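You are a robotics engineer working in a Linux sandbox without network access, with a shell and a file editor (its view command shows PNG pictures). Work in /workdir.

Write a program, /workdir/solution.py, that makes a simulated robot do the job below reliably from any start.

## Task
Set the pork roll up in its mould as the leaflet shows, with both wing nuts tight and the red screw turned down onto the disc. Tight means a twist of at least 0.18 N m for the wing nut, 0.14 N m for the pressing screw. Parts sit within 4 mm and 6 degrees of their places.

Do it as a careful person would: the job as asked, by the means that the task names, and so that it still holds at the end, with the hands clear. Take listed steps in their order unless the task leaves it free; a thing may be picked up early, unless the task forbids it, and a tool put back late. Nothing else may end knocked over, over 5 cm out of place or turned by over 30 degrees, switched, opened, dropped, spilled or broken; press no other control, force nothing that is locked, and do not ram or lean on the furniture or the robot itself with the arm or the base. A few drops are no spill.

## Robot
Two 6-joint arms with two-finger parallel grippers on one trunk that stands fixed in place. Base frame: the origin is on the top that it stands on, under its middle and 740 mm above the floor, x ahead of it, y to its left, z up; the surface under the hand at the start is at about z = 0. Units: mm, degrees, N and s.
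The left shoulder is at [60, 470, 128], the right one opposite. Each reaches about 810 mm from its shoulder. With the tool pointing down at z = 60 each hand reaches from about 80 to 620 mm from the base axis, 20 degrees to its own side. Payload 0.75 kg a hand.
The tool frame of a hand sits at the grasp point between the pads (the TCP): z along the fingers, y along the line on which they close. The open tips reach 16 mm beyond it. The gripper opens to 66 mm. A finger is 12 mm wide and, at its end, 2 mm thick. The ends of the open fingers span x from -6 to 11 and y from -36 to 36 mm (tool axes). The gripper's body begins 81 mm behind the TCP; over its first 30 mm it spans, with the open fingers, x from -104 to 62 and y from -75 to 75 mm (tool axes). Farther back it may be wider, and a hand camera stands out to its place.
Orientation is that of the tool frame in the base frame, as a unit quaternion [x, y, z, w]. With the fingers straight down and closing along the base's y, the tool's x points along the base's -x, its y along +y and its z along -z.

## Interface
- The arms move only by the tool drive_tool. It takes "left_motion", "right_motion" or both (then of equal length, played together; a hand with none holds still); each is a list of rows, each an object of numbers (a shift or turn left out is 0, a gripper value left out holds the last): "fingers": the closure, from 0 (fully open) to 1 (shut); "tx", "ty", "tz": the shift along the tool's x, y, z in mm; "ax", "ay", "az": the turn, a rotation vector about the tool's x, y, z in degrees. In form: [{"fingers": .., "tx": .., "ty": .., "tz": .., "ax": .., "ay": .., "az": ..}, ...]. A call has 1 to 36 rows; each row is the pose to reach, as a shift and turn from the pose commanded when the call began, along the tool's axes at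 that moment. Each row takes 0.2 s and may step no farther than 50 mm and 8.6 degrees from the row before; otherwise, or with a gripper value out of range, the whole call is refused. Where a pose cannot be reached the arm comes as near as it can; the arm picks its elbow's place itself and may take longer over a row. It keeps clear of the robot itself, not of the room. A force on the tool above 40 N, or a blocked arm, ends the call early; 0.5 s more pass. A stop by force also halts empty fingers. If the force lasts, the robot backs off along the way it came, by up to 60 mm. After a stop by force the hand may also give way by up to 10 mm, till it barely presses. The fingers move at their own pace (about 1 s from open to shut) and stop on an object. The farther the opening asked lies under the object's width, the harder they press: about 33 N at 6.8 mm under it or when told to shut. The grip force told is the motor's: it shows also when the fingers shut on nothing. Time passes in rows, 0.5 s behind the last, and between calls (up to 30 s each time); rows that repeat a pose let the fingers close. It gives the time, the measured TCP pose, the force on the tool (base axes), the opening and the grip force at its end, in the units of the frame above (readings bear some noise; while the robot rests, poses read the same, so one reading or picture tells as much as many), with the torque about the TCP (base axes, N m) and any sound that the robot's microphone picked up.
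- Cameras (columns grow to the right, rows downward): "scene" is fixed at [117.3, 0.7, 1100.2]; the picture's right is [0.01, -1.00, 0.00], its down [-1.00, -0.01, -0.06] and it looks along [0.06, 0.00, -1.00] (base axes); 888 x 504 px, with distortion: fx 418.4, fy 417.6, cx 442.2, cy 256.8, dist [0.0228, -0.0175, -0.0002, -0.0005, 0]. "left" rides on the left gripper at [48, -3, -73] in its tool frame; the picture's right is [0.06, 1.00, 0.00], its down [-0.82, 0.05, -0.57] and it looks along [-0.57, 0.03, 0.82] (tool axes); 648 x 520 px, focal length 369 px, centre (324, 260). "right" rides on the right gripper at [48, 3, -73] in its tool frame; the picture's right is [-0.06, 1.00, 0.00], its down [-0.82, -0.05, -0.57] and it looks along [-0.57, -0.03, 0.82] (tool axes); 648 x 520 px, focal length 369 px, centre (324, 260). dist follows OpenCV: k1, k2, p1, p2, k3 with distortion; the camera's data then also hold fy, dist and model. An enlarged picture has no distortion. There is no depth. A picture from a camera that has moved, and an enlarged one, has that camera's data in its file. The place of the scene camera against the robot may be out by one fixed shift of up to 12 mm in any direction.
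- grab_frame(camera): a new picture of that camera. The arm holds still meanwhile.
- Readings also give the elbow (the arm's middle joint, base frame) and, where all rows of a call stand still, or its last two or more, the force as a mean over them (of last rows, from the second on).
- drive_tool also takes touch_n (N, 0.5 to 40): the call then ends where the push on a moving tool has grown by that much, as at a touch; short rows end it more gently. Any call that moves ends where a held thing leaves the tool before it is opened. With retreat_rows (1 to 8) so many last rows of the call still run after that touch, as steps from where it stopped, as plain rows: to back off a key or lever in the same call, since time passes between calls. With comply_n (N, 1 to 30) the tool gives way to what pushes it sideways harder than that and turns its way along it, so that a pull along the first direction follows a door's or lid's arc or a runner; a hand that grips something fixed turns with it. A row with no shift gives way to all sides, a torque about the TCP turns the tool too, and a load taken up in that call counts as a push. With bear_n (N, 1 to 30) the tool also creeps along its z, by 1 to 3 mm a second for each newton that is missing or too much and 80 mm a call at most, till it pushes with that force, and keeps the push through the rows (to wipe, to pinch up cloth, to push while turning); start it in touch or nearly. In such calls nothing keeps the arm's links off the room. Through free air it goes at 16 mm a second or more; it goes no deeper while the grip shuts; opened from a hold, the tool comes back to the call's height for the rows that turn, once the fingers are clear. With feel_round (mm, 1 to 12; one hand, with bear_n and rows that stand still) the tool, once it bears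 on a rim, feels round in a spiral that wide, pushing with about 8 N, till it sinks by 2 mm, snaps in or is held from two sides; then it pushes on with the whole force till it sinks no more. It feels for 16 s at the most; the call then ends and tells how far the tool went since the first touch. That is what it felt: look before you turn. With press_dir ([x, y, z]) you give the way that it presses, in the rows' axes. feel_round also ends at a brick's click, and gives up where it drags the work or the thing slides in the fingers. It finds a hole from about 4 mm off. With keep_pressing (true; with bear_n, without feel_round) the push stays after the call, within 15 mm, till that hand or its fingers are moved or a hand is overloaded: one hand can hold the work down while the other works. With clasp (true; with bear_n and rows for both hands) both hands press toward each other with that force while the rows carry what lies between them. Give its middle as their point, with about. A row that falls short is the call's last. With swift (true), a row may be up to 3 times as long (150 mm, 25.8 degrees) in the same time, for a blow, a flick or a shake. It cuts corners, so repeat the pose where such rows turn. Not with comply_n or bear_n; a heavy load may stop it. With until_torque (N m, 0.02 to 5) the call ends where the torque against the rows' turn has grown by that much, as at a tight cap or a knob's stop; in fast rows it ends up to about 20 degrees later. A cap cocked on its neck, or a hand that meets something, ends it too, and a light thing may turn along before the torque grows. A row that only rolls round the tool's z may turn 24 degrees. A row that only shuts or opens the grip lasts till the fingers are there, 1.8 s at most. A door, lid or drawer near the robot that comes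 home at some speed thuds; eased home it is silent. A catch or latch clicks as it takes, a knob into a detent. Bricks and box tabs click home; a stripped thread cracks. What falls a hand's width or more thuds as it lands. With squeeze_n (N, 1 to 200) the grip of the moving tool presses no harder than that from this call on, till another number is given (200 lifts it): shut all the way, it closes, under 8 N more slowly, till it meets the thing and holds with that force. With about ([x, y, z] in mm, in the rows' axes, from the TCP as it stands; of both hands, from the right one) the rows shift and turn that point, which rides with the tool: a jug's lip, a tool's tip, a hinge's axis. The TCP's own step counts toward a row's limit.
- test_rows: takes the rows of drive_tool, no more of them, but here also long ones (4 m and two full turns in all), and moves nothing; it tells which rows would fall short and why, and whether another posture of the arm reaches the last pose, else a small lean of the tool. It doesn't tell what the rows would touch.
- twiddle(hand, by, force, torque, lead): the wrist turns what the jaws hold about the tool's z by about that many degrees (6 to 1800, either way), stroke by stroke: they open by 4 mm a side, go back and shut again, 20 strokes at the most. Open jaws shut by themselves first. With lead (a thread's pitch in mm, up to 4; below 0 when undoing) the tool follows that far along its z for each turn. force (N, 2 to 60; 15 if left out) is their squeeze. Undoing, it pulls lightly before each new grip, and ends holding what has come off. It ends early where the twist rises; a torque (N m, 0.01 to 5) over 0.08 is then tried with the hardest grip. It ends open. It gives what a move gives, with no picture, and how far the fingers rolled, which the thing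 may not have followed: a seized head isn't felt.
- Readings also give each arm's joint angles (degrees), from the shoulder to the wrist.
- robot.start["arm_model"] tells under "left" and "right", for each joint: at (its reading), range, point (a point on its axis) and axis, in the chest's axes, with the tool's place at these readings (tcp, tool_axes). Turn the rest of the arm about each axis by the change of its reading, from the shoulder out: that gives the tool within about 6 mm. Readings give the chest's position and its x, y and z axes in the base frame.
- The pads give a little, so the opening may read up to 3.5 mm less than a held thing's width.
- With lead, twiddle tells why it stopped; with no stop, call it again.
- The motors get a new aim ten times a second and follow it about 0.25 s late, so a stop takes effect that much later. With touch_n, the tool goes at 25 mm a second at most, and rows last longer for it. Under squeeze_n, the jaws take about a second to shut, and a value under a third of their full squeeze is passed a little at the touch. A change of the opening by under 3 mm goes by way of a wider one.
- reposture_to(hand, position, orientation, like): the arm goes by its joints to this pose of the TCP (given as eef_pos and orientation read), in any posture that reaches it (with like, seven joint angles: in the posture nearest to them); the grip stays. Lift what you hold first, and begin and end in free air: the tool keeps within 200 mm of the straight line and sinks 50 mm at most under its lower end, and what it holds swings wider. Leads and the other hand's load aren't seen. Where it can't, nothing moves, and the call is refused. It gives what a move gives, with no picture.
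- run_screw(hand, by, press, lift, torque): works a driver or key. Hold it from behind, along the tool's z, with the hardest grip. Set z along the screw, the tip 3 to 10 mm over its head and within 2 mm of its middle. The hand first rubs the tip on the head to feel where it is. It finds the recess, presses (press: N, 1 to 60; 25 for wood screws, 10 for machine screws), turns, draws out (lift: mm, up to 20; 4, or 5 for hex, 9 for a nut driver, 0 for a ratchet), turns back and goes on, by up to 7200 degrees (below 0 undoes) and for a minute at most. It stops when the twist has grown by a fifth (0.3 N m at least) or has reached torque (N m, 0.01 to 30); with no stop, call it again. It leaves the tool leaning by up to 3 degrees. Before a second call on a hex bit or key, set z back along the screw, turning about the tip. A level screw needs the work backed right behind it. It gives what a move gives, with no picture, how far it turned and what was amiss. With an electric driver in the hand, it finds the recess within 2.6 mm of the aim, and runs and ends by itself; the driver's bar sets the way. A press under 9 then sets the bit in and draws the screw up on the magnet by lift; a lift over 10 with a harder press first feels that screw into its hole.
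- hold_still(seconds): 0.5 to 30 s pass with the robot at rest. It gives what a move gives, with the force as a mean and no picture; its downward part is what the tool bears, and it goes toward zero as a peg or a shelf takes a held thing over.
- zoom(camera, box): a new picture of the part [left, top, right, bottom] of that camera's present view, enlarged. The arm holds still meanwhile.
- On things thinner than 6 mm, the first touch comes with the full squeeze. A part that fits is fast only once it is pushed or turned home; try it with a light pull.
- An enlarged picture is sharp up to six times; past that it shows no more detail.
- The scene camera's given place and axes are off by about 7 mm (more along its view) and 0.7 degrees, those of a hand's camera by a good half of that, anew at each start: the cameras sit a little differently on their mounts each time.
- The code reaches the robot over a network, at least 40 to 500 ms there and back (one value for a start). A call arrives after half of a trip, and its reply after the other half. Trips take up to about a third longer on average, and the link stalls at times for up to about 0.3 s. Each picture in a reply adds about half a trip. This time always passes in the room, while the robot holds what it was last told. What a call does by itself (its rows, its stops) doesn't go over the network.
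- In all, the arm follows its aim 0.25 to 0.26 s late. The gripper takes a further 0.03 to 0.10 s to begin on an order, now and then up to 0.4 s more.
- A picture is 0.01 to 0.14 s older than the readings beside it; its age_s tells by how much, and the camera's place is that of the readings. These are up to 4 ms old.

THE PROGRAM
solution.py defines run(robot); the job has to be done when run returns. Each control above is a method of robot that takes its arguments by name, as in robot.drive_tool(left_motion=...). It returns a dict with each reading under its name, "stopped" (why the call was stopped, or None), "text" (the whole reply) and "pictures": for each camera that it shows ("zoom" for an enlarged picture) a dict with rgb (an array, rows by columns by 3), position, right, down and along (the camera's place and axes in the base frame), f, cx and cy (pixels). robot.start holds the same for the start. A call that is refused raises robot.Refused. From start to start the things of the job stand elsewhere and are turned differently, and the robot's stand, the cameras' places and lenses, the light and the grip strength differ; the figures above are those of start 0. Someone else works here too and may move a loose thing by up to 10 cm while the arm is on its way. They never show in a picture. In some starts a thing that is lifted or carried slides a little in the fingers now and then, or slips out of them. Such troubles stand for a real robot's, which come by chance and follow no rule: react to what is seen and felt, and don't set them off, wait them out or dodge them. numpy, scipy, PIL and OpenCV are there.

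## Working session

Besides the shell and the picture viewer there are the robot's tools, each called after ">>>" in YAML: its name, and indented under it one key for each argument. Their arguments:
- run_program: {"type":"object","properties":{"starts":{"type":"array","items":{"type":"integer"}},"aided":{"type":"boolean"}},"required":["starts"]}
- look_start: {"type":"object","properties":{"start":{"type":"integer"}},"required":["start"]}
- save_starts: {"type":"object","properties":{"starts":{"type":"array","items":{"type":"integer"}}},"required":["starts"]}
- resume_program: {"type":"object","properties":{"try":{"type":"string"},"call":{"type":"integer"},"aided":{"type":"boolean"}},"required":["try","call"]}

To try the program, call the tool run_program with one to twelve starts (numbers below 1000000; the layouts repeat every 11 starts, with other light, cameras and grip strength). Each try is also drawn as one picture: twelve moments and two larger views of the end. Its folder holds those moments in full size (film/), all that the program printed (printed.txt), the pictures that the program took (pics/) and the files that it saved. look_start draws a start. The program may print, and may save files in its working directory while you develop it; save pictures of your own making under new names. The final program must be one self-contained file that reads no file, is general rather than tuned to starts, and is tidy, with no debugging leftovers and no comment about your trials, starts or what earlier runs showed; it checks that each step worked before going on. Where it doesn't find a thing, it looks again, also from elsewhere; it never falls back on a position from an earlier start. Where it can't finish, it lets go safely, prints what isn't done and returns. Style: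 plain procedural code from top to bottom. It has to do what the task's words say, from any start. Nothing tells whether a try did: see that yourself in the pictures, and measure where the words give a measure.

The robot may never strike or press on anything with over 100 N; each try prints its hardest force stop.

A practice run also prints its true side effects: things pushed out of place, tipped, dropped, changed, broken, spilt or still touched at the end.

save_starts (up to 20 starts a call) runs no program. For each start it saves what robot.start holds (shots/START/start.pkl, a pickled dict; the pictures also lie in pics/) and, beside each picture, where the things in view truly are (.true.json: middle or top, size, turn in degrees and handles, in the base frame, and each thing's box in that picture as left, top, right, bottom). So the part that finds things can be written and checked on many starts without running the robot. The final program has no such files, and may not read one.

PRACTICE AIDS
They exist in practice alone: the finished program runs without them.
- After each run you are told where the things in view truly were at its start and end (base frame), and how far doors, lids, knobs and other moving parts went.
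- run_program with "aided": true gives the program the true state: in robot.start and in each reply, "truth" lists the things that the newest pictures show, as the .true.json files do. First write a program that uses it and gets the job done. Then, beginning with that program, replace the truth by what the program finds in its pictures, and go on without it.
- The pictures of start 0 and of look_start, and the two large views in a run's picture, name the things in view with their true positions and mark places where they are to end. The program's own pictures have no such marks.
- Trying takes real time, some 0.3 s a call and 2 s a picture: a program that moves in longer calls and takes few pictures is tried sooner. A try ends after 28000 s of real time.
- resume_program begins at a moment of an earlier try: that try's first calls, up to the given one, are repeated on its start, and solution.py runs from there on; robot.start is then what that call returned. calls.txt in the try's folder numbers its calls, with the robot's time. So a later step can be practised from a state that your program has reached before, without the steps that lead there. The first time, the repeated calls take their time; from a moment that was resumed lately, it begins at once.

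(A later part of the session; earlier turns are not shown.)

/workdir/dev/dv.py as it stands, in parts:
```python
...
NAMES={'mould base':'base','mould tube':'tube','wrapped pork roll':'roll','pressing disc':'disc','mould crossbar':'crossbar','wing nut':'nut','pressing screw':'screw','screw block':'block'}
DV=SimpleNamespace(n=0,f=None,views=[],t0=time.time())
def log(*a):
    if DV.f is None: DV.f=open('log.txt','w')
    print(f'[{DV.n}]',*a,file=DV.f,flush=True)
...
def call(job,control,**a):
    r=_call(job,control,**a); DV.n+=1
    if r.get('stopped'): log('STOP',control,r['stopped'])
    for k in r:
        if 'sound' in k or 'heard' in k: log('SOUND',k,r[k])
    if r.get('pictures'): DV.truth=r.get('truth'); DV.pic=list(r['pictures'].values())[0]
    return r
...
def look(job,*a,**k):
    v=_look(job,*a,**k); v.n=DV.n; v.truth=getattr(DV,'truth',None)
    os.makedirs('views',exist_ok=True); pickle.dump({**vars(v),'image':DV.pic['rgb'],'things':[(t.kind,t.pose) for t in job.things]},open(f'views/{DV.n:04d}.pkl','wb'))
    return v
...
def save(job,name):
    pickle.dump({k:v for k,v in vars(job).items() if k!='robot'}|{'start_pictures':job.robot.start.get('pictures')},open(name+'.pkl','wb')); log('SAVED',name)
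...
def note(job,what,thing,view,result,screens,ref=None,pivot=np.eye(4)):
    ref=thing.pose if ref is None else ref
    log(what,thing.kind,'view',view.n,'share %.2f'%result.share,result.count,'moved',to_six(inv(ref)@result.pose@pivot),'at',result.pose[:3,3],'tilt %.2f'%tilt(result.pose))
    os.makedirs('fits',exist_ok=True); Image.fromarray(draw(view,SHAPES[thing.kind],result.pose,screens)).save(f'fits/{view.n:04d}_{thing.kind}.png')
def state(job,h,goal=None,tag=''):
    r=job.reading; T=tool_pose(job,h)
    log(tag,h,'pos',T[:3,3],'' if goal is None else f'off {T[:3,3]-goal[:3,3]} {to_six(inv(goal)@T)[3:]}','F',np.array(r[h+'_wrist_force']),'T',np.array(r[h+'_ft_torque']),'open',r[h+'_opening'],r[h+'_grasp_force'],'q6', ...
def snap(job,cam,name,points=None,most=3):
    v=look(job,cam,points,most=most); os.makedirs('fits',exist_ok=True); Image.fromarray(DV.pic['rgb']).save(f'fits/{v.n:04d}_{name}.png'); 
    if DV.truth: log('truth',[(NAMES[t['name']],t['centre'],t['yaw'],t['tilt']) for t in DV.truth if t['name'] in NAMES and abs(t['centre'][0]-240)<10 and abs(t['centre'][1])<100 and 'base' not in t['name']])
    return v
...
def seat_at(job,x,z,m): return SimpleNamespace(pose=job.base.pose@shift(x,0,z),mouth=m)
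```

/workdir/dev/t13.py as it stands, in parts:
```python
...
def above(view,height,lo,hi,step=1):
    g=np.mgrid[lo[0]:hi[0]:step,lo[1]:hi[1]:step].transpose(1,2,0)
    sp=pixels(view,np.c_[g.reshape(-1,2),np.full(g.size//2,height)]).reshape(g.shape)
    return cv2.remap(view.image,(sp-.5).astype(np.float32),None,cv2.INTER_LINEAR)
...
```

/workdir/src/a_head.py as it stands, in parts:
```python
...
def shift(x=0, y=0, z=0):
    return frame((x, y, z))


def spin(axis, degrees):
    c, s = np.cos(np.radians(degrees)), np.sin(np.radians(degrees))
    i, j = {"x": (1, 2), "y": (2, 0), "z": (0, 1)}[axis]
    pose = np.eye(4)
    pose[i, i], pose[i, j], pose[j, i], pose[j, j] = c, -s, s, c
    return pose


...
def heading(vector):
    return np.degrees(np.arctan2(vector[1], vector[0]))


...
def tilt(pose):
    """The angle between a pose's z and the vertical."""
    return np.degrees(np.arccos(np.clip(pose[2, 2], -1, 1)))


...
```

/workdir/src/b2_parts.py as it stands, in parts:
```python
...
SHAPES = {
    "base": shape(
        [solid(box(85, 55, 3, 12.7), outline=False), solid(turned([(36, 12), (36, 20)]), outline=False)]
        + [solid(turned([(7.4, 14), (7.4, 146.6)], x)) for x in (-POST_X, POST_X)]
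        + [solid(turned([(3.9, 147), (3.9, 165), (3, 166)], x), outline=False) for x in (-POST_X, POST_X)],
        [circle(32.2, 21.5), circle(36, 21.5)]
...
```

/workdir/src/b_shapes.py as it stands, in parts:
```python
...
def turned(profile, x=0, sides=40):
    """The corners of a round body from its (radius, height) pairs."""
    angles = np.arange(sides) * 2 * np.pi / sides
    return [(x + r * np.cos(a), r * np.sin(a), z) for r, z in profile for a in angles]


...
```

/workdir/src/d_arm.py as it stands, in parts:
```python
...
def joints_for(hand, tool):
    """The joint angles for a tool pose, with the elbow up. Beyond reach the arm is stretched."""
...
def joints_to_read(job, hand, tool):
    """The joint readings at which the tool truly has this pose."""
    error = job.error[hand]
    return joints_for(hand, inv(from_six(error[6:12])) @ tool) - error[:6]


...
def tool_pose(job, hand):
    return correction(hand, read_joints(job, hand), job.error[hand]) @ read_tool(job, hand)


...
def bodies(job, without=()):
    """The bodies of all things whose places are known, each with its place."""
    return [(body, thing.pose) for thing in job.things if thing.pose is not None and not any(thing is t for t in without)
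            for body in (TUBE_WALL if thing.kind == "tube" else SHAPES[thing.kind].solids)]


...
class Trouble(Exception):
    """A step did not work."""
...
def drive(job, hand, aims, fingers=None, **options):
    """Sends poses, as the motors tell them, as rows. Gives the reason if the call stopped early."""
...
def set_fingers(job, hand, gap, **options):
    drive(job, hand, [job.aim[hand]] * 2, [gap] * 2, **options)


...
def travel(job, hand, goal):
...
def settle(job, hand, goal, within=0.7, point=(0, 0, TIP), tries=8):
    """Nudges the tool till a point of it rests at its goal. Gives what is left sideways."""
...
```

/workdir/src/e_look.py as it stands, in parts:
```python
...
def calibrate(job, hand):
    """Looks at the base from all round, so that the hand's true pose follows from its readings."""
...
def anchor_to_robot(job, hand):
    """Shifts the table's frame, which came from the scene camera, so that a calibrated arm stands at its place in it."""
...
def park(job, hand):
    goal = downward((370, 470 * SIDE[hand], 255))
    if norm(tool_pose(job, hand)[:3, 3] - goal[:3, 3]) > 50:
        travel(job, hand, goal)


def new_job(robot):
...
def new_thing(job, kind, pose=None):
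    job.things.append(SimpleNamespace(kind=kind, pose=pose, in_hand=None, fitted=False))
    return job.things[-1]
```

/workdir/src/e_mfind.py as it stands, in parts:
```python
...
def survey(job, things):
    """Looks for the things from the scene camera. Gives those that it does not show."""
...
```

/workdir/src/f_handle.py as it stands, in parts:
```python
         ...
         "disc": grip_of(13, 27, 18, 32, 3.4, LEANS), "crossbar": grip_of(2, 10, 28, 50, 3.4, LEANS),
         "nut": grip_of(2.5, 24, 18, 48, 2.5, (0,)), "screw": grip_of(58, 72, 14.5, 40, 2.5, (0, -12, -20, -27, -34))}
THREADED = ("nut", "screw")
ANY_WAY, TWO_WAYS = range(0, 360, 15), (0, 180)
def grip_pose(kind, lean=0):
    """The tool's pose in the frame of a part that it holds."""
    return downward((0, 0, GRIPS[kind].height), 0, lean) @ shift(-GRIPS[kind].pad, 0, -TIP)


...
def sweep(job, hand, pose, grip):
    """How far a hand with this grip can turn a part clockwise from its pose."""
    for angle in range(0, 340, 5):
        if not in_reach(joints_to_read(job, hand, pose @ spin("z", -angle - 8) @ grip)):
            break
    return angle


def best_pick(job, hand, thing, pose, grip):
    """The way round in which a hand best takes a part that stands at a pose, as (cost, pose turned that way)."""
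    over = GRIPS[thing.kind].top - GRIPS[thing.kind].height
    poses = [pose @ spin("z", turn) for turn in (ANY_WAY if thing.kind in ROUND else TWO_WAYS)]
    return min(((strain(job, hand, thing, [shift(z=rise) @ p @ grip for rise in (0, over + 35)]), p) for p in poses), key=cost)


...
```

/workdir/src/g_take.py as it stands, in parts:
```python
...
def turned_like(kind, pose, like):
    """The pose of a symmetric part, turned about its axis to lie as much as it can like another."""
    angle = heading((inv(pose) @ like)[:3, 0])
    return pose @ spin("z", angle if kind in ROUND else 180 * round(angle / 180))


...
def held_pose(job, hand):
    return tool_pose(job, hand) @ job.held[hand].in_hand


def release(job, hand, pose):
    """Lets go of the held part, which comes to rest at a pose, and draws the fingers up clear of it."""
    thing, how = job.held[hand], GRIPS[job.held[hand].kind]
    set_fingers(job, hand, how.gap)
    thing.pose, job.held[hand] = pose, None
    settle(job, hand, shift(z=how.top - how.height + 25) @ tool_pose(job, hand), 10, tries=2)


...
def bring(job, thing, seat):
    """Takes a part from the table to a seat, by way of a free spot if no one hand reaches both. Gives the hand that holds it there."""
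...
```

```bash
cd /workdir; cat > src/h_turn.py <<'E'
# ---------------------------------------------------------------- tightening

TWIST = {"nut": 0.26, "screw": 0.22}


def roll(job, hand, angle, step, **options):
    """Rolls the tool about its own axis, by at most so many degrees a row. Gives the reason if it stopped early."""
    count = min(36, int(abs(angle) / step) + 1)
    return drive(job, hand, [job.aim[hand] @ spin("z", angle * (k + 1) / count) for k in range(count)], **options)


def measure_on_thread(job, hand, thing):
    """Measures how high a nut or screw stands on its thread and how it is turned. Tells whether it is there."""
    view, screens = look(job, hand), bodies(job, [thing])
    result = None
    for turn in (0, 25, -25, 50, -50, 75, -75):
        trial = fit([view], SHAPES[thing.kind], thing.pose @ spin("z", turn), [0.7, 0.7, 3, 0.05, 0.05, 15], screens, (14, 10, 7, 5, 3, 2))
        result = trial if result is None or trial.share > result.share else result
        if result.share > 0.8:
            break
    note(job, "thread", thing, view, result, screens)
    log("truth", [(t["foot_top_z"][0], t["yaw"], t["tilt"]) for t in DV.truth or [] if t["name"] in NAMES and NAMES[t["name"]] == thing.kind and norm(t["centre"][:2] - thing.pose[:2, 3]) < 20])
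    if result.share > 0.5:
        thing.pose = shift(*result.pose[:3, 3]) @ spin("z", heading(result.pose[:, 0]))
    return result.share > 0.5


def turn_down(job, hand, thing, seat):
    """Turns a nut or screw that stands between the open fingers down, half a turn at a stroke, till it is tight."""
    grip = grip_pose(thing.kind)
    for stroke in range(50):
        thing.pose = max((thing.pose @ spin("z", turn) for turn in TWO_WAYS), key=lambda pose: sweep(job, hand, pose, grip))
        roll(job, hand, -SIDE[hand] * (joints_to_read(job, hand, thing.pose @ grip) - joints_for(hand, job.aim[hand]))[5], 23)
        if not measure_on_thread(job, hand, thing):
            raise Trouble(f"the {thing.kind} is not to be seen on its thread")
        left = settle(job, hand, thing.pose @ grip, 1)
        state(job, hand, thing.pose @ grip, "ready")
        set_fingers(job, hand, 0)
        before, angle = tool_pose(job, hand), sweep(job, hand, thing.pose, grip)
        stopped = roll(job, hand, min(angle, 200), 23 if thing.pose[2, 3] > seat.rest + 2.5 else 6, until_torque=TWIST[thing.kind])
        state(job, hand, thing.pose @ grip, f"rolled {angle}")
        angle = heading((inv(before) @ tool_pose(job, hand))[:, 0]) % 360
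        thing.pose = shift(z=-PITCH[thing.kind] * angle / 360) @ thing.pose @ spin("z", -angle)
        if stopped:
            log(job.reading["text"][:300])
            for k in range(2):
                call(job, "hold_still", seconds=0.5); state(job, hand, None, "still")
        set_fingers(job, hand, 66)
        if stopped:
            measure_on_thread(job, hand, thing)
            return
    raise Trouble(f"the {thing.kind} does not come tight")


def fasten(job, thing, seat):
    """Starts a nut or screw on its thread and tightens it with the hand that reaches it best from straight above."""
    hand, grip = bring(job, thing, seat), grip_pose(thing.kind)
    pose = seat.pose @ spin("z", heading((inv(seat.pose) @ held_pose(job, hand))[:, 0]))
    if tilt(inv(grip) @ inv(job.held[hand].in_hand)) < 6:
        set_fingers(job, hand, 66)
        thing.pose, job.held[hand] = pose, None
    else:
        release(job, hand, pose)
        costs = {h: best_pick(job, h, thing, pose, grip) for h in HANDS}
        hand = min(HANDS, key=lambda h: costs[h][0])
        thing.pose = costs[hand][1]
        park(job, OTHER[hand])
        set_fingers(job, hand, 66)
        travel(job, hand, shift(z=30) @ thing.pose @ grip)
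        measure_on_thread(job, hand, thing)
        settle(job, hand, shift(z=18) @ thing.pose @ grip, 1)
        settle(job, hand, thing.pose @ grip, 1.5)
    save(job, "on_" + thing.kind)
    turn_down(job, hand, thing, seat)
    thing.fitted = True
    settle(job, hand, shift(z=45) @ tool_pose(job, hand), 10, tries=2)


E
sed -i 's/"nut": grip_of(2.5, 24, 18, 48, 2.5, (0,)), "screw": grip_of(58, 72, 14.5, 40, 2.5,/"nut": grip_of(2.5, 24, 18, 48, 1, (0,)), "screw": grip_of(58, 72, 14.5, 40, 0,/' src/f_handle.py
sed -i 's/^def seat_at.*/def seat_at(job,x,z,m,rest=None): return SimpleNamespace(pose=job.base.pose@shift(x,0,z),mouth=m,rest=rest)/' dev/dv.py
cat > solution.py <<'E'
import sys; sys.path.insert(0,'/workdir/dev')
from dv import *
def run(robot):
    job=new_job(robot)
    job.base,job.block=new_thing(job,'base'),new_thing(job,'block')
    parts=[new_thing(job,k) for k in ('tube','roll','disc','crossbar','nut','nut','screw')]
    for h in HANDS: park(job,h)
    log('missing',survey(job,[job.base]+parts)); job.base.fitted=True
    job.base.pose=shift(*job.base.pose[:2,3])@spin('z',heading(job.base.pose[:,0]))
    for h in HANDS[::-1]:
        park(job,OTHER[h]); calibrate(job,h)
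        if h=='right': anchor_to_robot(job,h)
        log(h,len(job.sightings[h]),job.error[h],job.base.pose[:3,3])
    save(job,'cal')
    for th,(z,m,zz) in zip(parts,((15,7,15),(38,87,15),(115,10,115),(147,19,147))):
        h=bring(job,th,seat_at(job,0,z,m)); release(job,h,turned_like(th.kind,job.base.pose@shift(z=zz),held_pose(job,h))); th.fitted=True
        snap(job,h,'after'); save(job,th.kind)
    x=56 if job.base.pose[1,0]<0 else -56
    for th,sx in zip(sorted(parts[4:6],key=lambda t:t.pose[1,3]),(x,-x)):
        fasten(job,th,seat_at(job,sx,165,1,157)); save(job,f'nut{sx}')
    fasten(job,parts[6],seat_at(job,0,155,2,141.5)); save(job,'screw')
    for h in HANDS: park(job,h)
E
```

```text
(no output)
```

>>> run_program:
  starts: [0,4]
  aided: true

```text
start 0: the program crashed; ended at 473 s after 237 calls; force stops 0; side effects: gio bar is still touched; picture: runs/019_start0/film.png
truly, at the start (base frame, mm): mould tube middle [361.0, 149.0, 55.0], turned -126.0 degrees; wrapped pork roll middle [143.0, 337.0, 50.0], turned -74.0 degrees; pressing disc middle [248.0, 297.0, 13.0], turned -60.0 degrees; mould crossbar middle [333.0, -76.0, 5.0], turned -85.0 degrees; wing nut middle [251.0, -142.0, 12.0], turned -112.0 degrees; wing nut middle [162.0, -237.0, 12.0], turned -79.0 degrees; pressing screw middle [193.0, -375.0, 44.0], turned -128.0 degrees; mould base middle [240.0, 40.0, 83.0], turned -90.0 degrees; screw block middle [193.0, -375.0, 18.0], turned -128.0 degrees; leaflet middle [706.0, -51.0, 133.0], turned -91.0 degrees
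truly, at the end (base frame, mm): mould tube middle [225.0, 39.0, 78.0], turned -141.0 degrees; wrapped pork roll middle [228.0, 40.0, 74.0], turned -73.0 degrees; pressing disc middle [215.0, 40.0, 136.0], turned -77.0 degrees; mould crossbar middle [209.0, 39.0, 159.0], turned -91.0 degrees; wing nut middle [251.0, -142.0, 12.0], turned -112.0 degrees; wing nut middle [205.0, -16.0, 177.0], turned 87.0 degrees; mould base middle [224.0, 39.0, 91.0], turned -91.0 degrees; screw block middle [193.0, -375.0, 18.0], turned -128.0 degrees
Traceback (most recent call last):
  File "solution.py", line 20, in run
    fasten(job,th,seat_at(job,sx,165,1,157)); save(job,f'nut{sx}')
    ~~~~~~^^^^^^^^^^^^^^^^^^^^^^^^^^^^^^^^^^
  File "/workdir/src/h_turn.py", line 74, in fasten
    turn_down(job, hand, thing, seat)
    ~~~~~~~~~^^^^^^^^^^^^^^^^^^^^^^^^
  File "/workdir/src/h_turn.py", line 35, in turn_down
    raise Trouble(f"the {thing.kind} is not to be seen on its thread")
dv.Trouble: the nut is not to be seen on its thread

start 4: the program crashed; ended at 388 s after 198 calls; force stops 0; side effects: gio roll is still touched; picture: runs/019_start4/film.png
truly, at the start (base frame, mm): mould tube middle [348.0, 158.0, 55.0], turned -122.0 degrees; wrapped pork roll middle [145.0, 249.0, 50.0], turned -92.0 degrees; pressing disc middle [139.0, 352.0, 13.0], turned -75.0 degrees; mould crossbar middle [131.0, -204.0, 5.0], turned -70.0 degrees; wing nut middle [339.0, -206.0, 12.0], turned -81.0 degrees; wing nut middle [200.0, -354.0, 12.0], turned -83.0 degrees; pressing screw middle [314.0, -455.0, 44.0], turned -117.0 degrees; mould base middle [240.0, -60.0, 83.0], turned -90.0 degrees; screw block middle [314.0, -455.0, 18.0], turned -117.0 degrees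; leaflet middle [698.0, -21.0, 133.0], turned -85.0 degrees
truly, at the end (base frame, mm): mould tube middle [240.0, -60.0, 70.0], turned -139.0 degrees; wrapped pork roll middle [240.0, -58.0, 178.0], turned -76.0 degrees; pressing disc middle [139.0, 352.0, 13.0], turned -75.0 degrees; mould crossbar middle [131.0, -204.0, 5.0], turned -70.0 degrees; wing nut middle [339.0, -206.0, 12.0], turned -81.0 degrees; wing nut middle [200.0, -354.0, 12.0], turned -83.0 degrees; pressing screw middle [314.0, -455.0, 44.0], turned -117.0 degrees; mould base middle [240.0, -60.0, 83.0], turned -90.0 degrees; screw block middle [314.0, -455.0, 18.0], turned -117.0 degrees
Traceback (most recent call last):
  File "solution.py", line 16, in run
    h=bring(job,th,seat_at(job,0,z,m)); release(job,h,turned_like(th.kind,job.base.pose@shift(z=zz),held_pose(job,h))); th.fitted=True
  File "/workdir/src/g_take.py", line 156, in bring
    pose = put(job, hand, stop or seat)
  File "/workdir/src/g_take.py", line 113, in put
    raise Trouble(f"the {thing.kind} does not go into its place")
dv.Trouble: the roll does not go into its place
```

```bash
cd /workdir; grep -v 'sight base' runs/019_start0/log.txt | grep -n '' | sed -n '/plan nut/,$p' | cut -d: -f2- | cut -c1-215
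```

```text
[155] plan nut right 18 lean 0 None
[156] way right 18 60 4 3
[158] measure nut view 158 share 0.90 70 moved [-0.8  -0.05  0.02  0.   -0.   -0.86] at [ 159.19 -238.27    0.01] tilt 0.00
[161] measure nut view 161 share 0.96 79 moved [ 0.28  0.1   0.08  0.   -0.    0.05] at [ 159.05 -238.01    0.09] tilt 0.00
[164] shut right pos [ 158.98 -236.36   19.44] off [0.11 0.67 0.55] [-0.24  0.14  0.26] F [0.5 2.1 6.3] T [-0.17  0.    0.07] open 16.9 32.8 q6 -33.2
[165] in hand (kept 0.31) nut view 165 share 0.79 85 moved [ 0.22  0.54 -0.23 -0.01 -0.44 -0.16] at [ 158.54 -238.28    0.34] tilt 0.44
[167] in hand (kept 0.57) nut view 167 share 0.80 84 moved [-0.13 -0.26 -0.08 -0.19 -0.03  0.04] at [ 159.58 -239.16   25.8 ] tilt 0.19
[167] way right 18 60 5 4
[169] in hand (kept 0.42) nut view 169 share 0.98 82 moved [-0.23 -0.39  0.85  0.03 -0.47 -0.14] at [240.17 -16.57 178.04] tilt 0.84
[169] base check 0.98 44 [ 0.91 -0.38  0.2 ]
[175] settled 0.4 right pos [237.96 -18.81 189.48] off [-0.33  0.11  0.64] [ 0.07 -0.12 -0.05] F [-1.4 -1.  -2.7] T [ 0.06 -0.08 -0.04] open 16.7 32.5 q6 -169.6
[176] lowered right pos [238.58 -19.78 183.6 ] off [ 0.29 -0.86 -1.24] [-0.1   0.17 -0.16] F [4.1 9.9 5.7] T [-0.25  0.12 -0.05] open 15.9 32.4 q6 -169.7
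[178] turned 335 [239.85 -18.38 162.57] right pos [239.49 -20.2  182.39]  F [ 5.  10.6  4.8] T [-0.3   0.2   0.04] open 15.9 33.1 q6 164.8
[179] pulled right pos [239.59 -20.11 182.5 ] off [0.1  0.1  0.11] [ 0.21 -0.9   0.17] F [ -4.1  -6.6 -12.7] T [ 0.38 -0.04  0.01] open 15.9 32.8 q6 164.9
[181] SAVED on_nut
[183] thread nut view 183 share 0.83 92 moved [ 0.21 -0.09 -2.15 -0.   -0.   21.57] at [239.36 -17.28 162.85] tilt 0.00
[183] truth [(163.0, 107.0, 0)]
[184] ready right pos [239.31 -17.2  181.09] off [ 0.23 -0.88 -0.56] [-0.28  0.28  0.28] F [-3.1 -8.2 -2.5] T [ 0.24 -0.01 -0.02] open 66.0 0.1 q6 -36.8
[186] rolled 205 right pos [240.01 -18.3  180.51] off [ 0.93 -1.98 -1.14] [  -1.2    -0.33 -160.64] F [0.6 1.6 5.6] T [-0.21  0.1   0.02] open 16.8 33.1 q6 162.3
[189] thread nut view 189 share 0.80 93 moved [ 0.53  0.14 -0.33  0.    0.   -0.49] at [239.25 -16.74 161.83] tilt 0.00
[189] truth [(163.0, -93.0, 0)]
[194] ready right pos [238.42 -16.2  179.87] off [-0.89 -0.46 -0.76] [-0.18 -0.02  0.1 ] F [0.4 0.7 2. ] T [0.   0.   0.02] open 65.6 0.0 q6 -16.9
[196] rolled 185 right pos [239.83 -18.24 178.3 ] off [ 0.51 -2.49 -2.33] [  -0.8    -0.33 -175.44] F [-0.9 -2.6  4.6] T [0.14 0.   0.  ] open 16.7 32.9 q6 167.3
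[199] thread nut view 199 share 0.81 93 moved [ 0.01 -0.12 -0.43  0.   -0.   -1.12] at [239.37 -16.75 160.76] tilt 0.00
[199] truth [(162.0, 81.0, 0)]
[201] ready right pos [239.13 -16.41 179.48] off [-0.41 -0.64 -0.08] [0.04 0.26 0.28] F [ 0.6  2.3 -3.4] T [ 0.2  -0.18 -0.01] open 66.1 0.0 q6 -11.1
[203] rolled 175 right pos [240.   -18.33 179.71] off [ 0.47 -2.56  0.14] [  1.08   0.07 174.99] F [-2.1 -4.1 -5. ] T [ 0.23 -0.08  0.02] open 16.7 32.4 q6 163.4
[206] thread nut view 206 share 0.83 90 moved [-0.01  0.2   0.01  0.    0.    0.28] at [239.17 -16.75 160.17] tilt 0.00
[206] truth [(161.0, -93.0, 0)]
[208] ready right pos [239.24 -15.43 178.57] off [-0.    0.33 -0.4 ] [ 0.06 -0.11  0.07] F [1.1 0.6 3.2] T [-0.24  0.01 -0.02] open 66.0 0.0 q6 -16.8
[210] rolled 180 right pos [239.81 -20.17 176.03] off [ 0.57 -4.42 -2.94] [  2.14   0.63 179.09] F [-0.5 -4.9 10.4] T [-0.27  0.08  0.03] open 16.9 33.0 q6 161.9
[213] thread nut view 213 share 0.78 94 moved [ 0.2  -0.08  0.33  0.    0.   -0.07] at [239.26 -16.55 159.87] tilt 0.00
[213] truth [(161.0, 87.0, 0)]
[214] ready right pos [238.82 -16.02 178.87] off [-0.5  -0.47  0.2 ] [-0.18  0.31 -0.32] F [ 0.3  0.6 -4.3] T [ 0.26 -0.02 -0.01] open 66.1 0.0 q6 -17.7
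[216] rolled 185 right pos [240.01 -19.41 180.02] off [ 0.69 -3.85  1.35] [  -1.18   -0.22 -175.85] F [-3.2 -8.1 -3.9] T [ 0.2  -0.04 -0.02] open 16.7 32.7 q6 166.6
[219] thread nut view 219 share 0.86 91 moved [-0.08  0.07 -0.42  0.   -0.   -0.31] at [239.19 -16.63 158.81] tilt 0.00
[219] truth [(160.0, -97.0, 0)]
[220] ready right pos [239.05 -15.73 177.97] off [-0.28 -0.09  0.36] [ 0.   -0.21 -0.48] F [-0.4 -0.8  1.3] T [-0.13 -0.04 -0.01] open 66.4 0.1 q6 -13.0
[222] rolled 180 right pos [239.91 -19.25 176.22] off [ 0.59 -3.62 -1.39] [  1.21   0.17 179.52] F [ -4.3 -12.2   0.2] T [0.19 0.03 0.  ] open 16.7 32.6 q6 166.8
[225] thread nut view 225 share 0.85 95 moved [-0.18 -0.41  0.37  0.   -0.   -0.  ] at [239.57 -16.86 158.56] tilt 0.00
[225] truth [(160.0, 83.0, 0)]
[226] ready right pos [239.32 -15.72 178.77] off [-0.38  0.15  1.42] [ 0.02  0.11 -0.32] F [-0.4 -0.6 -3. ] T [0.21 0.01 0.01] open 66.2 0.0 q6 -13.1
[228] rolled 180 right pos [240.11 -19.22 178.72] off [ 0.41 -3.35  1.37] [  1.31  -0.21 179.36] F [2.4 3.  1. ] T [-0.32  0.21  0.09] open 16.9 32.7 q6 166.4
[231] thread nut view 231 share 0.89 92 moved [-0.08  0.08  0.02  0.   -0.   -0.04] at [239.48 -16.93 157.95] tilt 0.00
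[231] truth [(159.0, -97.0, 0)]
[232] ready right pos [240.03 -15.15 176.77] off [0.42 0.78 0.02] [ 0.01 -0.04 -0.13] F [ 0.8 -1.2  0.9] T [-0.11  0.01  0.  ] open 66.0 0.0 q6 -13.0
[234] rolled 180 right pos [239.84 -19.58 173.82] off [ 0.23 -3.65 -2.93] [  1.49   0.68 179.14] F [-0.7 -3.1 10. ] T [-0.36  0.08  0.13] open 16.9 33.1 q6 165.9
[237] thread nut view 237 share 0.12 93 moved [ 0.39 -0.54  0.32  0.    0.   42.2 ] at [240.06 -16.61 157.65] tilt 0.00
[237] truth []
```

```bash
cd /workdir; grep -v 'sight base' runs/019_start4/log.txt | sed -n '/plan roll/,$p' | cut -c1-215 | head -36
```

```text
[88] plan roll left 19 lean 22 None
[89] way left 18 60 5 4
[91] measure roll view 91 share 0.80 102 moved [ 0.61 -1.39  0.08  0.    0.   75.  ] at [142.07 250.26   0.04] tilt 0.00
[94] measure roll view 94 share 0.89 131 moved [-0.14  0.08  0.38  0.01  0.01  0.  ] at [142.11 250.42   0.41] tilt 0.01
[100] shut left pos [140.01 252.12 102.53] off [-1.33 -1.13 -1.27] [ 0.06 -0.28 -0.06] F [-0.7  1.9  3. ] T [0.06 0.25 0.02] open 49.6 20.6 q6 -14.4
[101] in hand (kept 0.78) roll view 101 share 0.89 148 moved [-0.01 -0.26 -0.08 -0.12  0.27  0.  ] at [141.9  250.83   0.49] tilt 0.31
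[103] in hand (kept 0.71) roll view 103 share 0.88 148 moved [ 0.03 -0.37  0.06 -0.17 -0.29  0.  ] at [141.44 254.79  22.56] tilt 0.68
[103] way left 18 60 5 29
[105] in hand (kept 0.76) roll view 105 share 0.87 150 moved [-0.29 -0.23  0.11  0.02 -0.01 -0.  ] at [239.28 -58.59 129.18] tilt 1.02
[105] base check 1.00 13 [ 0.21  0.31 -0.08]
[111] settled 0.8 left pos [236.79 -56.69 228.86] off [-0.28  0.06 -1.25] [ 0.12  0.21 -0.31] F [-2.   6.6 -3.5] T [ 0.19 -0.03  0.03] open 49.6 21.3 q6 12.8
[112] lowered left pos [237.53 -58.93 214.04] off [ 0.46 -2.18 -5.06] [-0.08 -0.15  0.42] F [  2.7 -12.9   2.4] T [0.21 0.17 0.  ] open 49.6 21.0 q6 12.3
[113] lowered left pos [239.55 -60.09 143.71] off [ 2.48 -3.34  3.61] [-0.3  -1.13  0.36] F [ 1.  -2.5 10.8] T [ 0.45 -0.02  0.09] open 49.6 20.6 q6 13.9
[115] in hand (kept 0.46) roll view 115 share 0.83 149 moved [ 0.17 -0.09 -0.48  0.25  2.23 -0.  ] at [236.86 -57.22 132.58] tilt 1.95
[115] base check 1.00 10 [-0.01  0.1  -0.03]
[122] settled 1.0 left pos [236.44 -56.27 229.34] off [-0.57  0.32 -0.3 ] [ 0.18  0.15 -0.02] F [-0.7  1.  -0.4] T [-0.2  -0.11  0.02] open 49.6 20.8 q6 13.1
[123] lowered left pos [237.96 -56.99 213.71] off [ 0.95 -0.4  -4.93] [-0.08  0.07  0.25] F [  4.  -12.6   2.1] T [ 0.2   0.12 -0.02] open 49.6 20.5 q6 13.2
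[124] lowered left pos [239.33 -58.83 143.79] off [ 2.32 -2.25  4.14] [-0.41 -0.86  0.23] F [0.2 0.2 9.6] T [0.38 0.11 0.08] open 49.6 21.2 q6 15.2
[126] in hand (kept 0.17) roll view 126 share 0.82 147 moved [ 0.43  0.16  0.18  0.26  2.03 -0.  ] at [238.28 -54.79 132.51] tilt 2.14
[126] base check 0.00 8 [0. 0. 0.]
[134] settled 2.4 left pos [237.92 -58.21 227.8 ] off [-0.02 -1.65 -2.09] [ 0.17 -0.38 -0.07] F [ 1.2 -3.3  1.3] T [ 0.19 -0.04 -0.01] open 49.6 20.1 q6 13.8
[135] lowered left pos [238.9  -56.56 214.19] off [ 0.96 -0.   -4.7 ] [-0.33  0.03 -0.21] F [ 2.  -7.2 -1.5] T [-0.05  0.01 -0.03] open 49.6 21.1 q6 14.4
[136] lowered left pos [238.89 -57.19 143.48] off [ 0.96 -0.64  3.59] [-0.42 -0.41 -0.44] F [-0.8 -1.6  7.2] T [0.29 0.19 0.08] open 49.1 20.4 q6 16.8
[138] in hand (kept 0.80) roll view 138 share 0.82 145 moved [-0.21  0.02  0.31 -0.02  0.77 -0.  ] at [238.15 -57.18 132.54] tilt 0.78
[138] base check 0.00 4 [0. 0. 0.]
[146] settled 1.8 left pos [234.4  -56.85 228.92] off [-1.14 -0.29 -0.98] [ 0.41  0.02 -0.02] F [ 1.4 -6.5  0.1] T [0.18 0.   0.04] open 49.1 20.9 q6 13.8
[147] lowered left pos [236.76 -55.7  216.51] off [ 1.22  0.85 -2.39] [0.   0.17 0.25] F [  4.5 -11.3   1.7] T [0.15 0.15 0.  ] open 49.1 21.3 q6 13.8
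[148] lowered left pos [238.48 -56.89 143.37] off [ 2.94 -0.34  3.48] [-0.45 -0.44  0.09] F [ 0.8 -1.5  6.6] T [ 0.31 -0.03  0.09] open 49.1 20.8 q6 16.3
[150] in hand (kept 0.63) roll view 150 share 0.83 144 moved [-0.2   0.26 -0.11 -0.09  0.64  0.  ] at [239.9  -55.91 132.52] tilt 0.70
[150] base check 0.00 4 [0. 0. 0.]
[153] settled 0.7 left pos [236.19 -54.54 230.53] off [-0.2   0.7   0.86] [ 0.09 -0.    0.08] F [-1.   8.7 -6.2] T [-0.2   0.01 -0.02] open 49.1 21.0 q6 13.8
[154] lowered left pos [236.09 -55.2  216.03] off [-0.3   0.04 -2.64] [ 0.08 -0.    0.04] F [ 1.4 -3.9  1.5] T [0.15 0.11 0.03] open 49.1 21.1 q6 14.2
[155] lowered left pos [236.94 -56.89 143.6 ] off [ 0.55 -1.65  3.93] [ 0.01 -0.64 -0.63] F [-0.8 -1.6  5.3] T [ 0.3   0.22 -0.02] open 49.1 20.6 q6 17.0
[157] in hand (kept 0.81) roll view 157 share 0.85 144 moved [ 0.09  0.12 -0.04 -0.07  0.34 -0.  ] at [238.   -57.22 135.85] tilt 0.43
[157] base check 0.00 3 [0. 0. 0.]
[165] settled 1.4 left pos [236.84 -58.4  228.77] off [ 0.44 -0.76 -0.9 ] [-0.1  -0.3   0.03] F [ 1.2 -2.7  2.1] T [0.18 0.1  0.01] open 49.1 20.8 q6 14.1
```

```bash
cd /workdir; ls runs/019_start4/fits | tr '\n' ' ' | cut -c1-100; python3 dev/sheet.py v/a.png 3 0.7 runs/019_start0/fits/0183_nut.png runs/019_start0/fits/0231_nut.png runs/019_start0/fits/0237_nut.png runs/019_start4/fits/0105_roll.png runs/019_start4/fits/0115_roll.png runs/019_start4/fits/0157_roll.png; cat dev/sheet.py | head -20
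```

```text
0007_base.png 0009_base.png 0011_base.png 0013_base.png 0015_base.png 0017_base.png 0019_base.png 00
import sys,numpy as np,cv2
def sheet(l,n,out,scale=1.0):
    l=[cv2.resize(a,None,fx=scale,fy=scale,interpolation=cv2.INTER_AREA) if scale!=1 else a for a in l]
    H=max(a.shape[0] for a in l); W=max(a.shape[1] for a in l)
    l=[np.pad(a,((0,H-a.shape[0]),(0,W-a.shape[1]),(0,0))) for a in l]
    while len(l)%n: l.append(np.zeros_like(l[0]))
    cv2.imwrite(out,np.vstack([np.hstack(l[i:i+n]) for i in range(0,len(l),n)])[:,:,::-1])
if __name__=='__main__':
    ims=[]
    for f in sys.argv[4:]:
        a=cv2.imread(f)[:,:,::-1].copy(); cv2.putText(a,f.split('/')[-1],(4,18),0,.6,(255,255,0),2); ims.append(a)
    sheet(ims,int(sys.argv[2]),sys.argv[1],float(sys.argv[3]))
```

View /workdir/v/a.png

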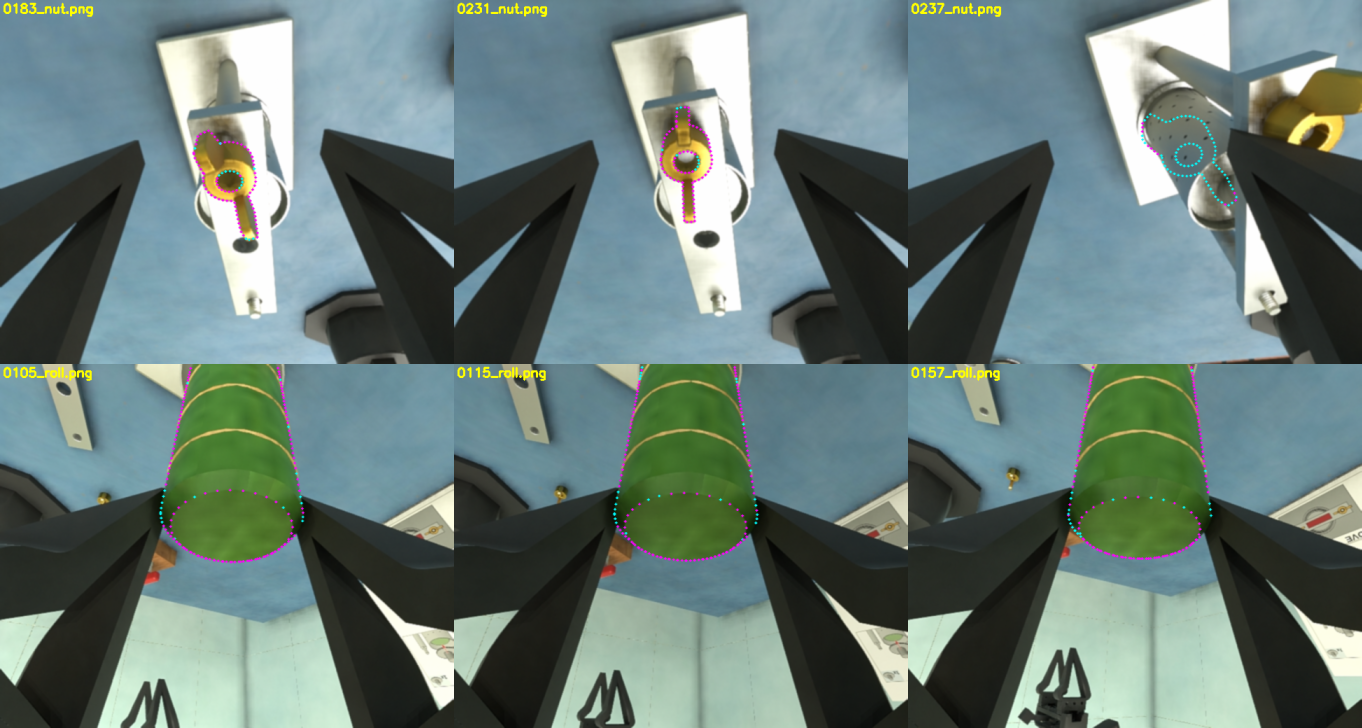

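```bash
cd /workdir; python3 - <<'E'
s=open('src/h_turn.py').read()
a=s.index('def turn_down('); b=s.index('def fasten(')
new='''def turn_down(job, hand, thing, seat):
    """Turns a nut or screw that stands between the open fingers down, half a turn at a stroke, till it is tight."""
    grip = grip_pose(thing.kind, pad=0)
    above = lambda least: shift(z=max(0, seat.rest + least - thing.pose[2, 3])) @ thing.pose @ grip
    for stroke in range(50):
        rise = above(6.5)[2, 3] - tool_pose(job, hand)[2, 3]
        if rise > 1.5:
            settle(job, hand, shift(z=rise) @ tool_pose(job, hand), 2)
        state(job, hand, above(6.5), "opened")
        thing.pose = max((thing.pose @ spin("z", turn) for turn in TWO_WAYS), key=lambda pose: sweep(job, hand, pose, grip))
        back = -SIDE[hand] * (joints_to_read(job, hand, thing.pose @ grip) - joints_for(hand, job.aim[hand]))[5]
        if roll(job, hand, back, 23, until_torque=0.15):
            raise Trouble(f"the {hand} hand met something beside the {thing.kind}")
        if not measure_on_thread(job, hand, thing):
            raise Trouble(f"the {thing.kind} is not to be seen on its thread")
        left = settle(job, hand, above(3.5), 1)
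        state(job, hand, above(3.5), "ready")
        set_fingers(job, hand, 0)
        before, angle = tool_pose(job, hand), sweep(job, hand, thing.pose, grip)
        stopped = roll(job, hand, min(angle, 200), 23 if thing.pose[2, 3] > seat.rest + 2.5 else 6, until_torque=TWIST[thing.kind])
        state(job, hand, above(3.5), f"rolled {angle}")
        angle = heading((inv(before) @ tool_pose(job, hand))[:, 0]) % 360
        thing.pose = shift(z=-PITCH[thing.kind] * angle / 360) @ thing.pose @ spin("z", -angle)
        if stopped:
            for k in range(2):
                call(job, "hold_still", seconds=0.5); state(job, hand, None, "still")
        set_fingers(job, hand, 66)
        if stopped:
            measure_on_thread(job, hand, thing)
            return
    raise Trouble(f"the {thing.kind} does not come tight")


'''
s=s[:a]+new+s[b:]
s=s.replace("grip_pose(thing.kind, pad=0)","grip_pose(thing.kind)")
open('src/h_turn.py','w').write(s)
E
sed -i 's/"nut": grip_of(2.5, 24, 18, 48, 1, (0,)), "screw": grip_of(58,/"nut": grip_of(2.5, 24, 18, 48, 0.3, (0,)), "screw": grip_of(57,/' src/f_handle.py
sed -i 's/(38,87,15)/(42,83,15)/' solution.py
```

```text
(no output)
```

>>> run_program:
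  starts: [0,4,1,2]
  aided: true

```text
start 0: the program crashed; ended at 623 s after 313 calls; force stops 1, the hardest at 40 N; side effects: gio nut1 is still touched; picture: runs/020_start0/film.png
truly, at the start (base frame, mm): mould tube middle [361.0, 149.0, 55.0], turned -126.0 degrees; wrapped pork roll middle [143.0, 337.0, 50.0], turned -74.0 degrees; pressing disc middle [248.0, 297.0, 13.0], turned -60.0 degrees; mould crossbar middle [333.0, -76.0, 5.0], turned -85.0 degrees; wing nut middle [251.0, -142.0, 12.0], turned -112.0 degrees; wing nut middle [162.0, -237.0, 12.0], turned -79.0 degrees; pressing screw middle [193.0, -375.0, 44.0], turned -128.0 degrees; mould base middle [240.0, 40.0, 83.0], turned -90.0 degrees; screw block middle [193.0, -375.0, 18.0], turned -128.0 degrees; leaflet middle [706.0, -51.0, 133.0], turned -91.0 degrees
truly, at the end (base frame, mm): mould tube middle [241.0, 40.0, 70.0], turned -127.0 degrees; wrapped pork roll middle [240.0, 39.0, 65.0], turned -75.0 degrees; pressing disc middle [242.0, 40.0, 128.0], turned -75.0 degrees; mould crossbar middle [240.0, 39.0, 152.0], turned -90.0 degrees; wing nut middle [240.0, 96.0, 177.0], turned 73.0 degrees; wing nut middle [240.0, -16.0, 169.0], turned 44.0 degrees; pressing screw middle [193.0, -375.0, 44.0], turned -128.0 degrees; mould base middle [240.0, 40.0, 83.0], turned -90.0 degrees; screw block middle [193.0, -375.0, 18.0], turned -128.0 degrees
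Traceback (most recent call last):
  File "solution.py", line 20, in run
    fasten(job,th,seat_at(job,sx,165,1,157)); save(job,f'nut{sx}')
    ~~~~~~^^^^^^^^^^^^^^^^^^^^^^^^^^^^^^^^^^
  File "/workdir/src/h_turn.py", line 63, in fasten
    hand, grip = bring(job, thing, seat), grip_pose(thing.kind)
                 ~~~~~^^^^^^^^^^^^^^^^^^
  File "/workdir/src/g_take.py", line 156, in bring
    pose = put(job, hand, stop or seat)
  File "/workdir/src/g_take.py", line 110, in put
    if lower(job, hand, shift(*feel) @ pose, seat.mouth) and not (seat.mouth and thing.kind in THREADED and not start_thread(job, hand, pose)):
                                                                                                                ~~~~~~~~~~~~^^^^^^^^^^^^^^^^^
  File "/workdir/src/g_take.py", line 134, in start_thread
    raise Trouble(f"the {hand} hand was stopped: {stopped}")
dv.Trouble: the left hand was stopped: stopped in row 7 (left hand): the force on the tool passed its limit at 40 N (the readings are from after the stop); the commanded pose is now the measured one

start 4: the program ran to its end; ended at 922 s after 505 calls; force stops 0; side effects: none; picture: runs/020_start4/film.png
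truly, at the start (base frame, mm): mould tube middle [348.0, 158.0, 55.0], turned -122.0 degrees; wrapped pork roll middle [145.0, 249.0, 50.0], turned -92.0 degrees; pressing disc middle [139.0, 352.0, 13.0], turned -75.0 degrees; mould crossbar middle [131.0, -204.0, 5.0], turned -70.0 degrees; wing nut middle [339.0, -206.0, 12.0], turned -81.0 degrees; wing nut middle [200.0, -354.0, 12.0], turned -83.0 degrees; pressing screw middle [314.0, -455.0, 44.0], turned -117.0 degrees; mould base middle [240.0, -60.0, 83.0], turned -90.0 degrees; screw block middle [314.0, -455.0, 18.0], turned -117.0 degrees; leaflet middle [698.0, -21.0, 133.0], turned -85.0 degrees
truly, at the end (base frame, mm): mould tube middle [238.0, -61.0, 70.0], turned -139.0 degrees; wrapped pork roll middle [238.0, -63.0, 65.0], turned -94.0 degrees; pressing disc middle [238.0, -62.0, 128.0], turned 57.0 degrees; mould crossbar middle [238.0, -61.0, 152.0], turned -93.0 degrees; wing nut middle [242.0, -4.0, 169.0], turned 142.0 degrees; wing nut middle [235.0, -116.0, 169.0], turned 38.0 degrees; pressing screw middle [238.0, -61.0, 178.0], turned 51.0 degrees; screw block middle [312.0, -455.0, 18.0], turned -117.0 degrees; peppercorn tin middle [755.0, 490.0, 43.0], turned -112.0 degrees

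start 1: the program crashed; ended at 705 s after 349 calls; force stops 0; side effects: none; picture: runs/020_start1/film.png
truly, at the start (base frame, mm): mould tube middle [127.0, 236.0, 55.0], turned -84.0 degrees; wrapped pork roll middle [349.0, 295.0, 50.0], turned -63.0 degrees; pressing disc middle [217.0, 463.0, 13.0], turned -72.0 degrees; mould crossbar middle [91.0, -161.0, 5.0], turned -64.0 degrees; wing nut middle [243.0, -140.0, 12.0], turned -104.0 degrees; wing nut middle [215.0, -222.0, 12.0], turned -91.0 degrees; pressing screw middle [366.0, -249.0, 44.0], turned -112.0 degrees; mould base middle [240.0, 40.0, 83.0], turned -90.0 degrees; screw block middle [366.0, -249.0, 18.0], turned -112.0 degrees; leaflet middle [711.0, 171.0, 133.0], turned -91.0 degrees
truly, at the end (base frame, mm): mould tube middle [242.0, 42.0, 70.0], turned -70.0 degrees; pressing disc middle [242.0, 41.0, 128.0], turned -138.0 degrees; mould crossbar middle [241.0, 44.0, 152.0], turned -91.0 degrees; wing nut middle [243.0, 99.0, 175.0], turned 111.0 degrees; wing nut middle [240.0, -13.0, 169.0], turned 38.0 degrees; pressing screw middle [366.0, -249.0, 44.0], turned -112.0 degrees; mould base middle [242.0, 43.0, 83.0], turned -91.0 degrees; screw block middle [366.0, -249.0, 18.0], turned -112.0 degrees
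Traceback (most recent call last):
  File "solution.py", line 20, in run
    fasten(job,th,seat_at(job,sx,165,1,157)); save(job,f'nut{sx}')
    ~~~~~~^^^^^^^^^^^^^^^^^^^^^^^^^^^^^^^^^^
  File "/workdir/src/h_turn.py", line 80, in fasten
    turn_down(job, hand, thing, seat)
    ~~~~~~~~~^^^^^^^^^^^^^^^^^^^^^^^^
  File "/workdir/src/h_turn.py", line 42, in turn_down
    raise Trouble(f"the {thing.kind} is not to be seen on its thread")
dv.Trouble: the nut is not to be seen on its thread

start 2: the program ran to its end; ended at 1034 s after 533 calls; force stops 0; side effects: none; picture: runs/020_start2/film.png
truly, at the start (base frame, mm): mould tube middle [319.0, 184.0, 55.0], turned -108.0 degrees; wrapped pork roll middle [192.0, 337.0, 50.0], turned -81.0 degrees; pressing disc middle [273.0, 343.0, 13.0], turned -105.0 degrees; mould crossbar middle [179.0, -195.0, 5.0], turned -100.0 degrees; wing nut middle [252.0, -103.0, 12.0], turned -54.0 degrees; wing nut middle [249.0, -283.0, 12.0], turned -89.0 degrees; pressing screw middle [336.0, -234.0, 44.0], turned -94.0 degrees; screw block middle [336.0, -234.0, 18.0], turned -94.0 degrees; mould base middle [240.0, 40.0, 83.0], turned -90.0 degrees; leaflet middle [691.0, 83.0, 133.0], turned -90.0 degrees
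truly, at the end (base frame, mm): mould tube middle [241.0, 41.0, 70.0], turned -124.0 degrees; wrapped pork roll middle [241.0, 41.0, 65.0], turned -97.0 degrees; pressing disc middle [240.0, 41.0, 128.0], turned -135.0 degrees; mould crossbar middle [240.0, 41.0, 152.0], turned -91.0 degrees; wing nut middle [241.0, 97.0, 169.0], turned -94.0 degrees; wing nut middle [239.0, -15.0, 169.0], turned 25.0 degrees; pressing screw middle [240.0, 41.0, 178.0], turned 122.0 degrees; screw block middle [334.0, -235.0, 18.0], turned -94.0 degrees
```

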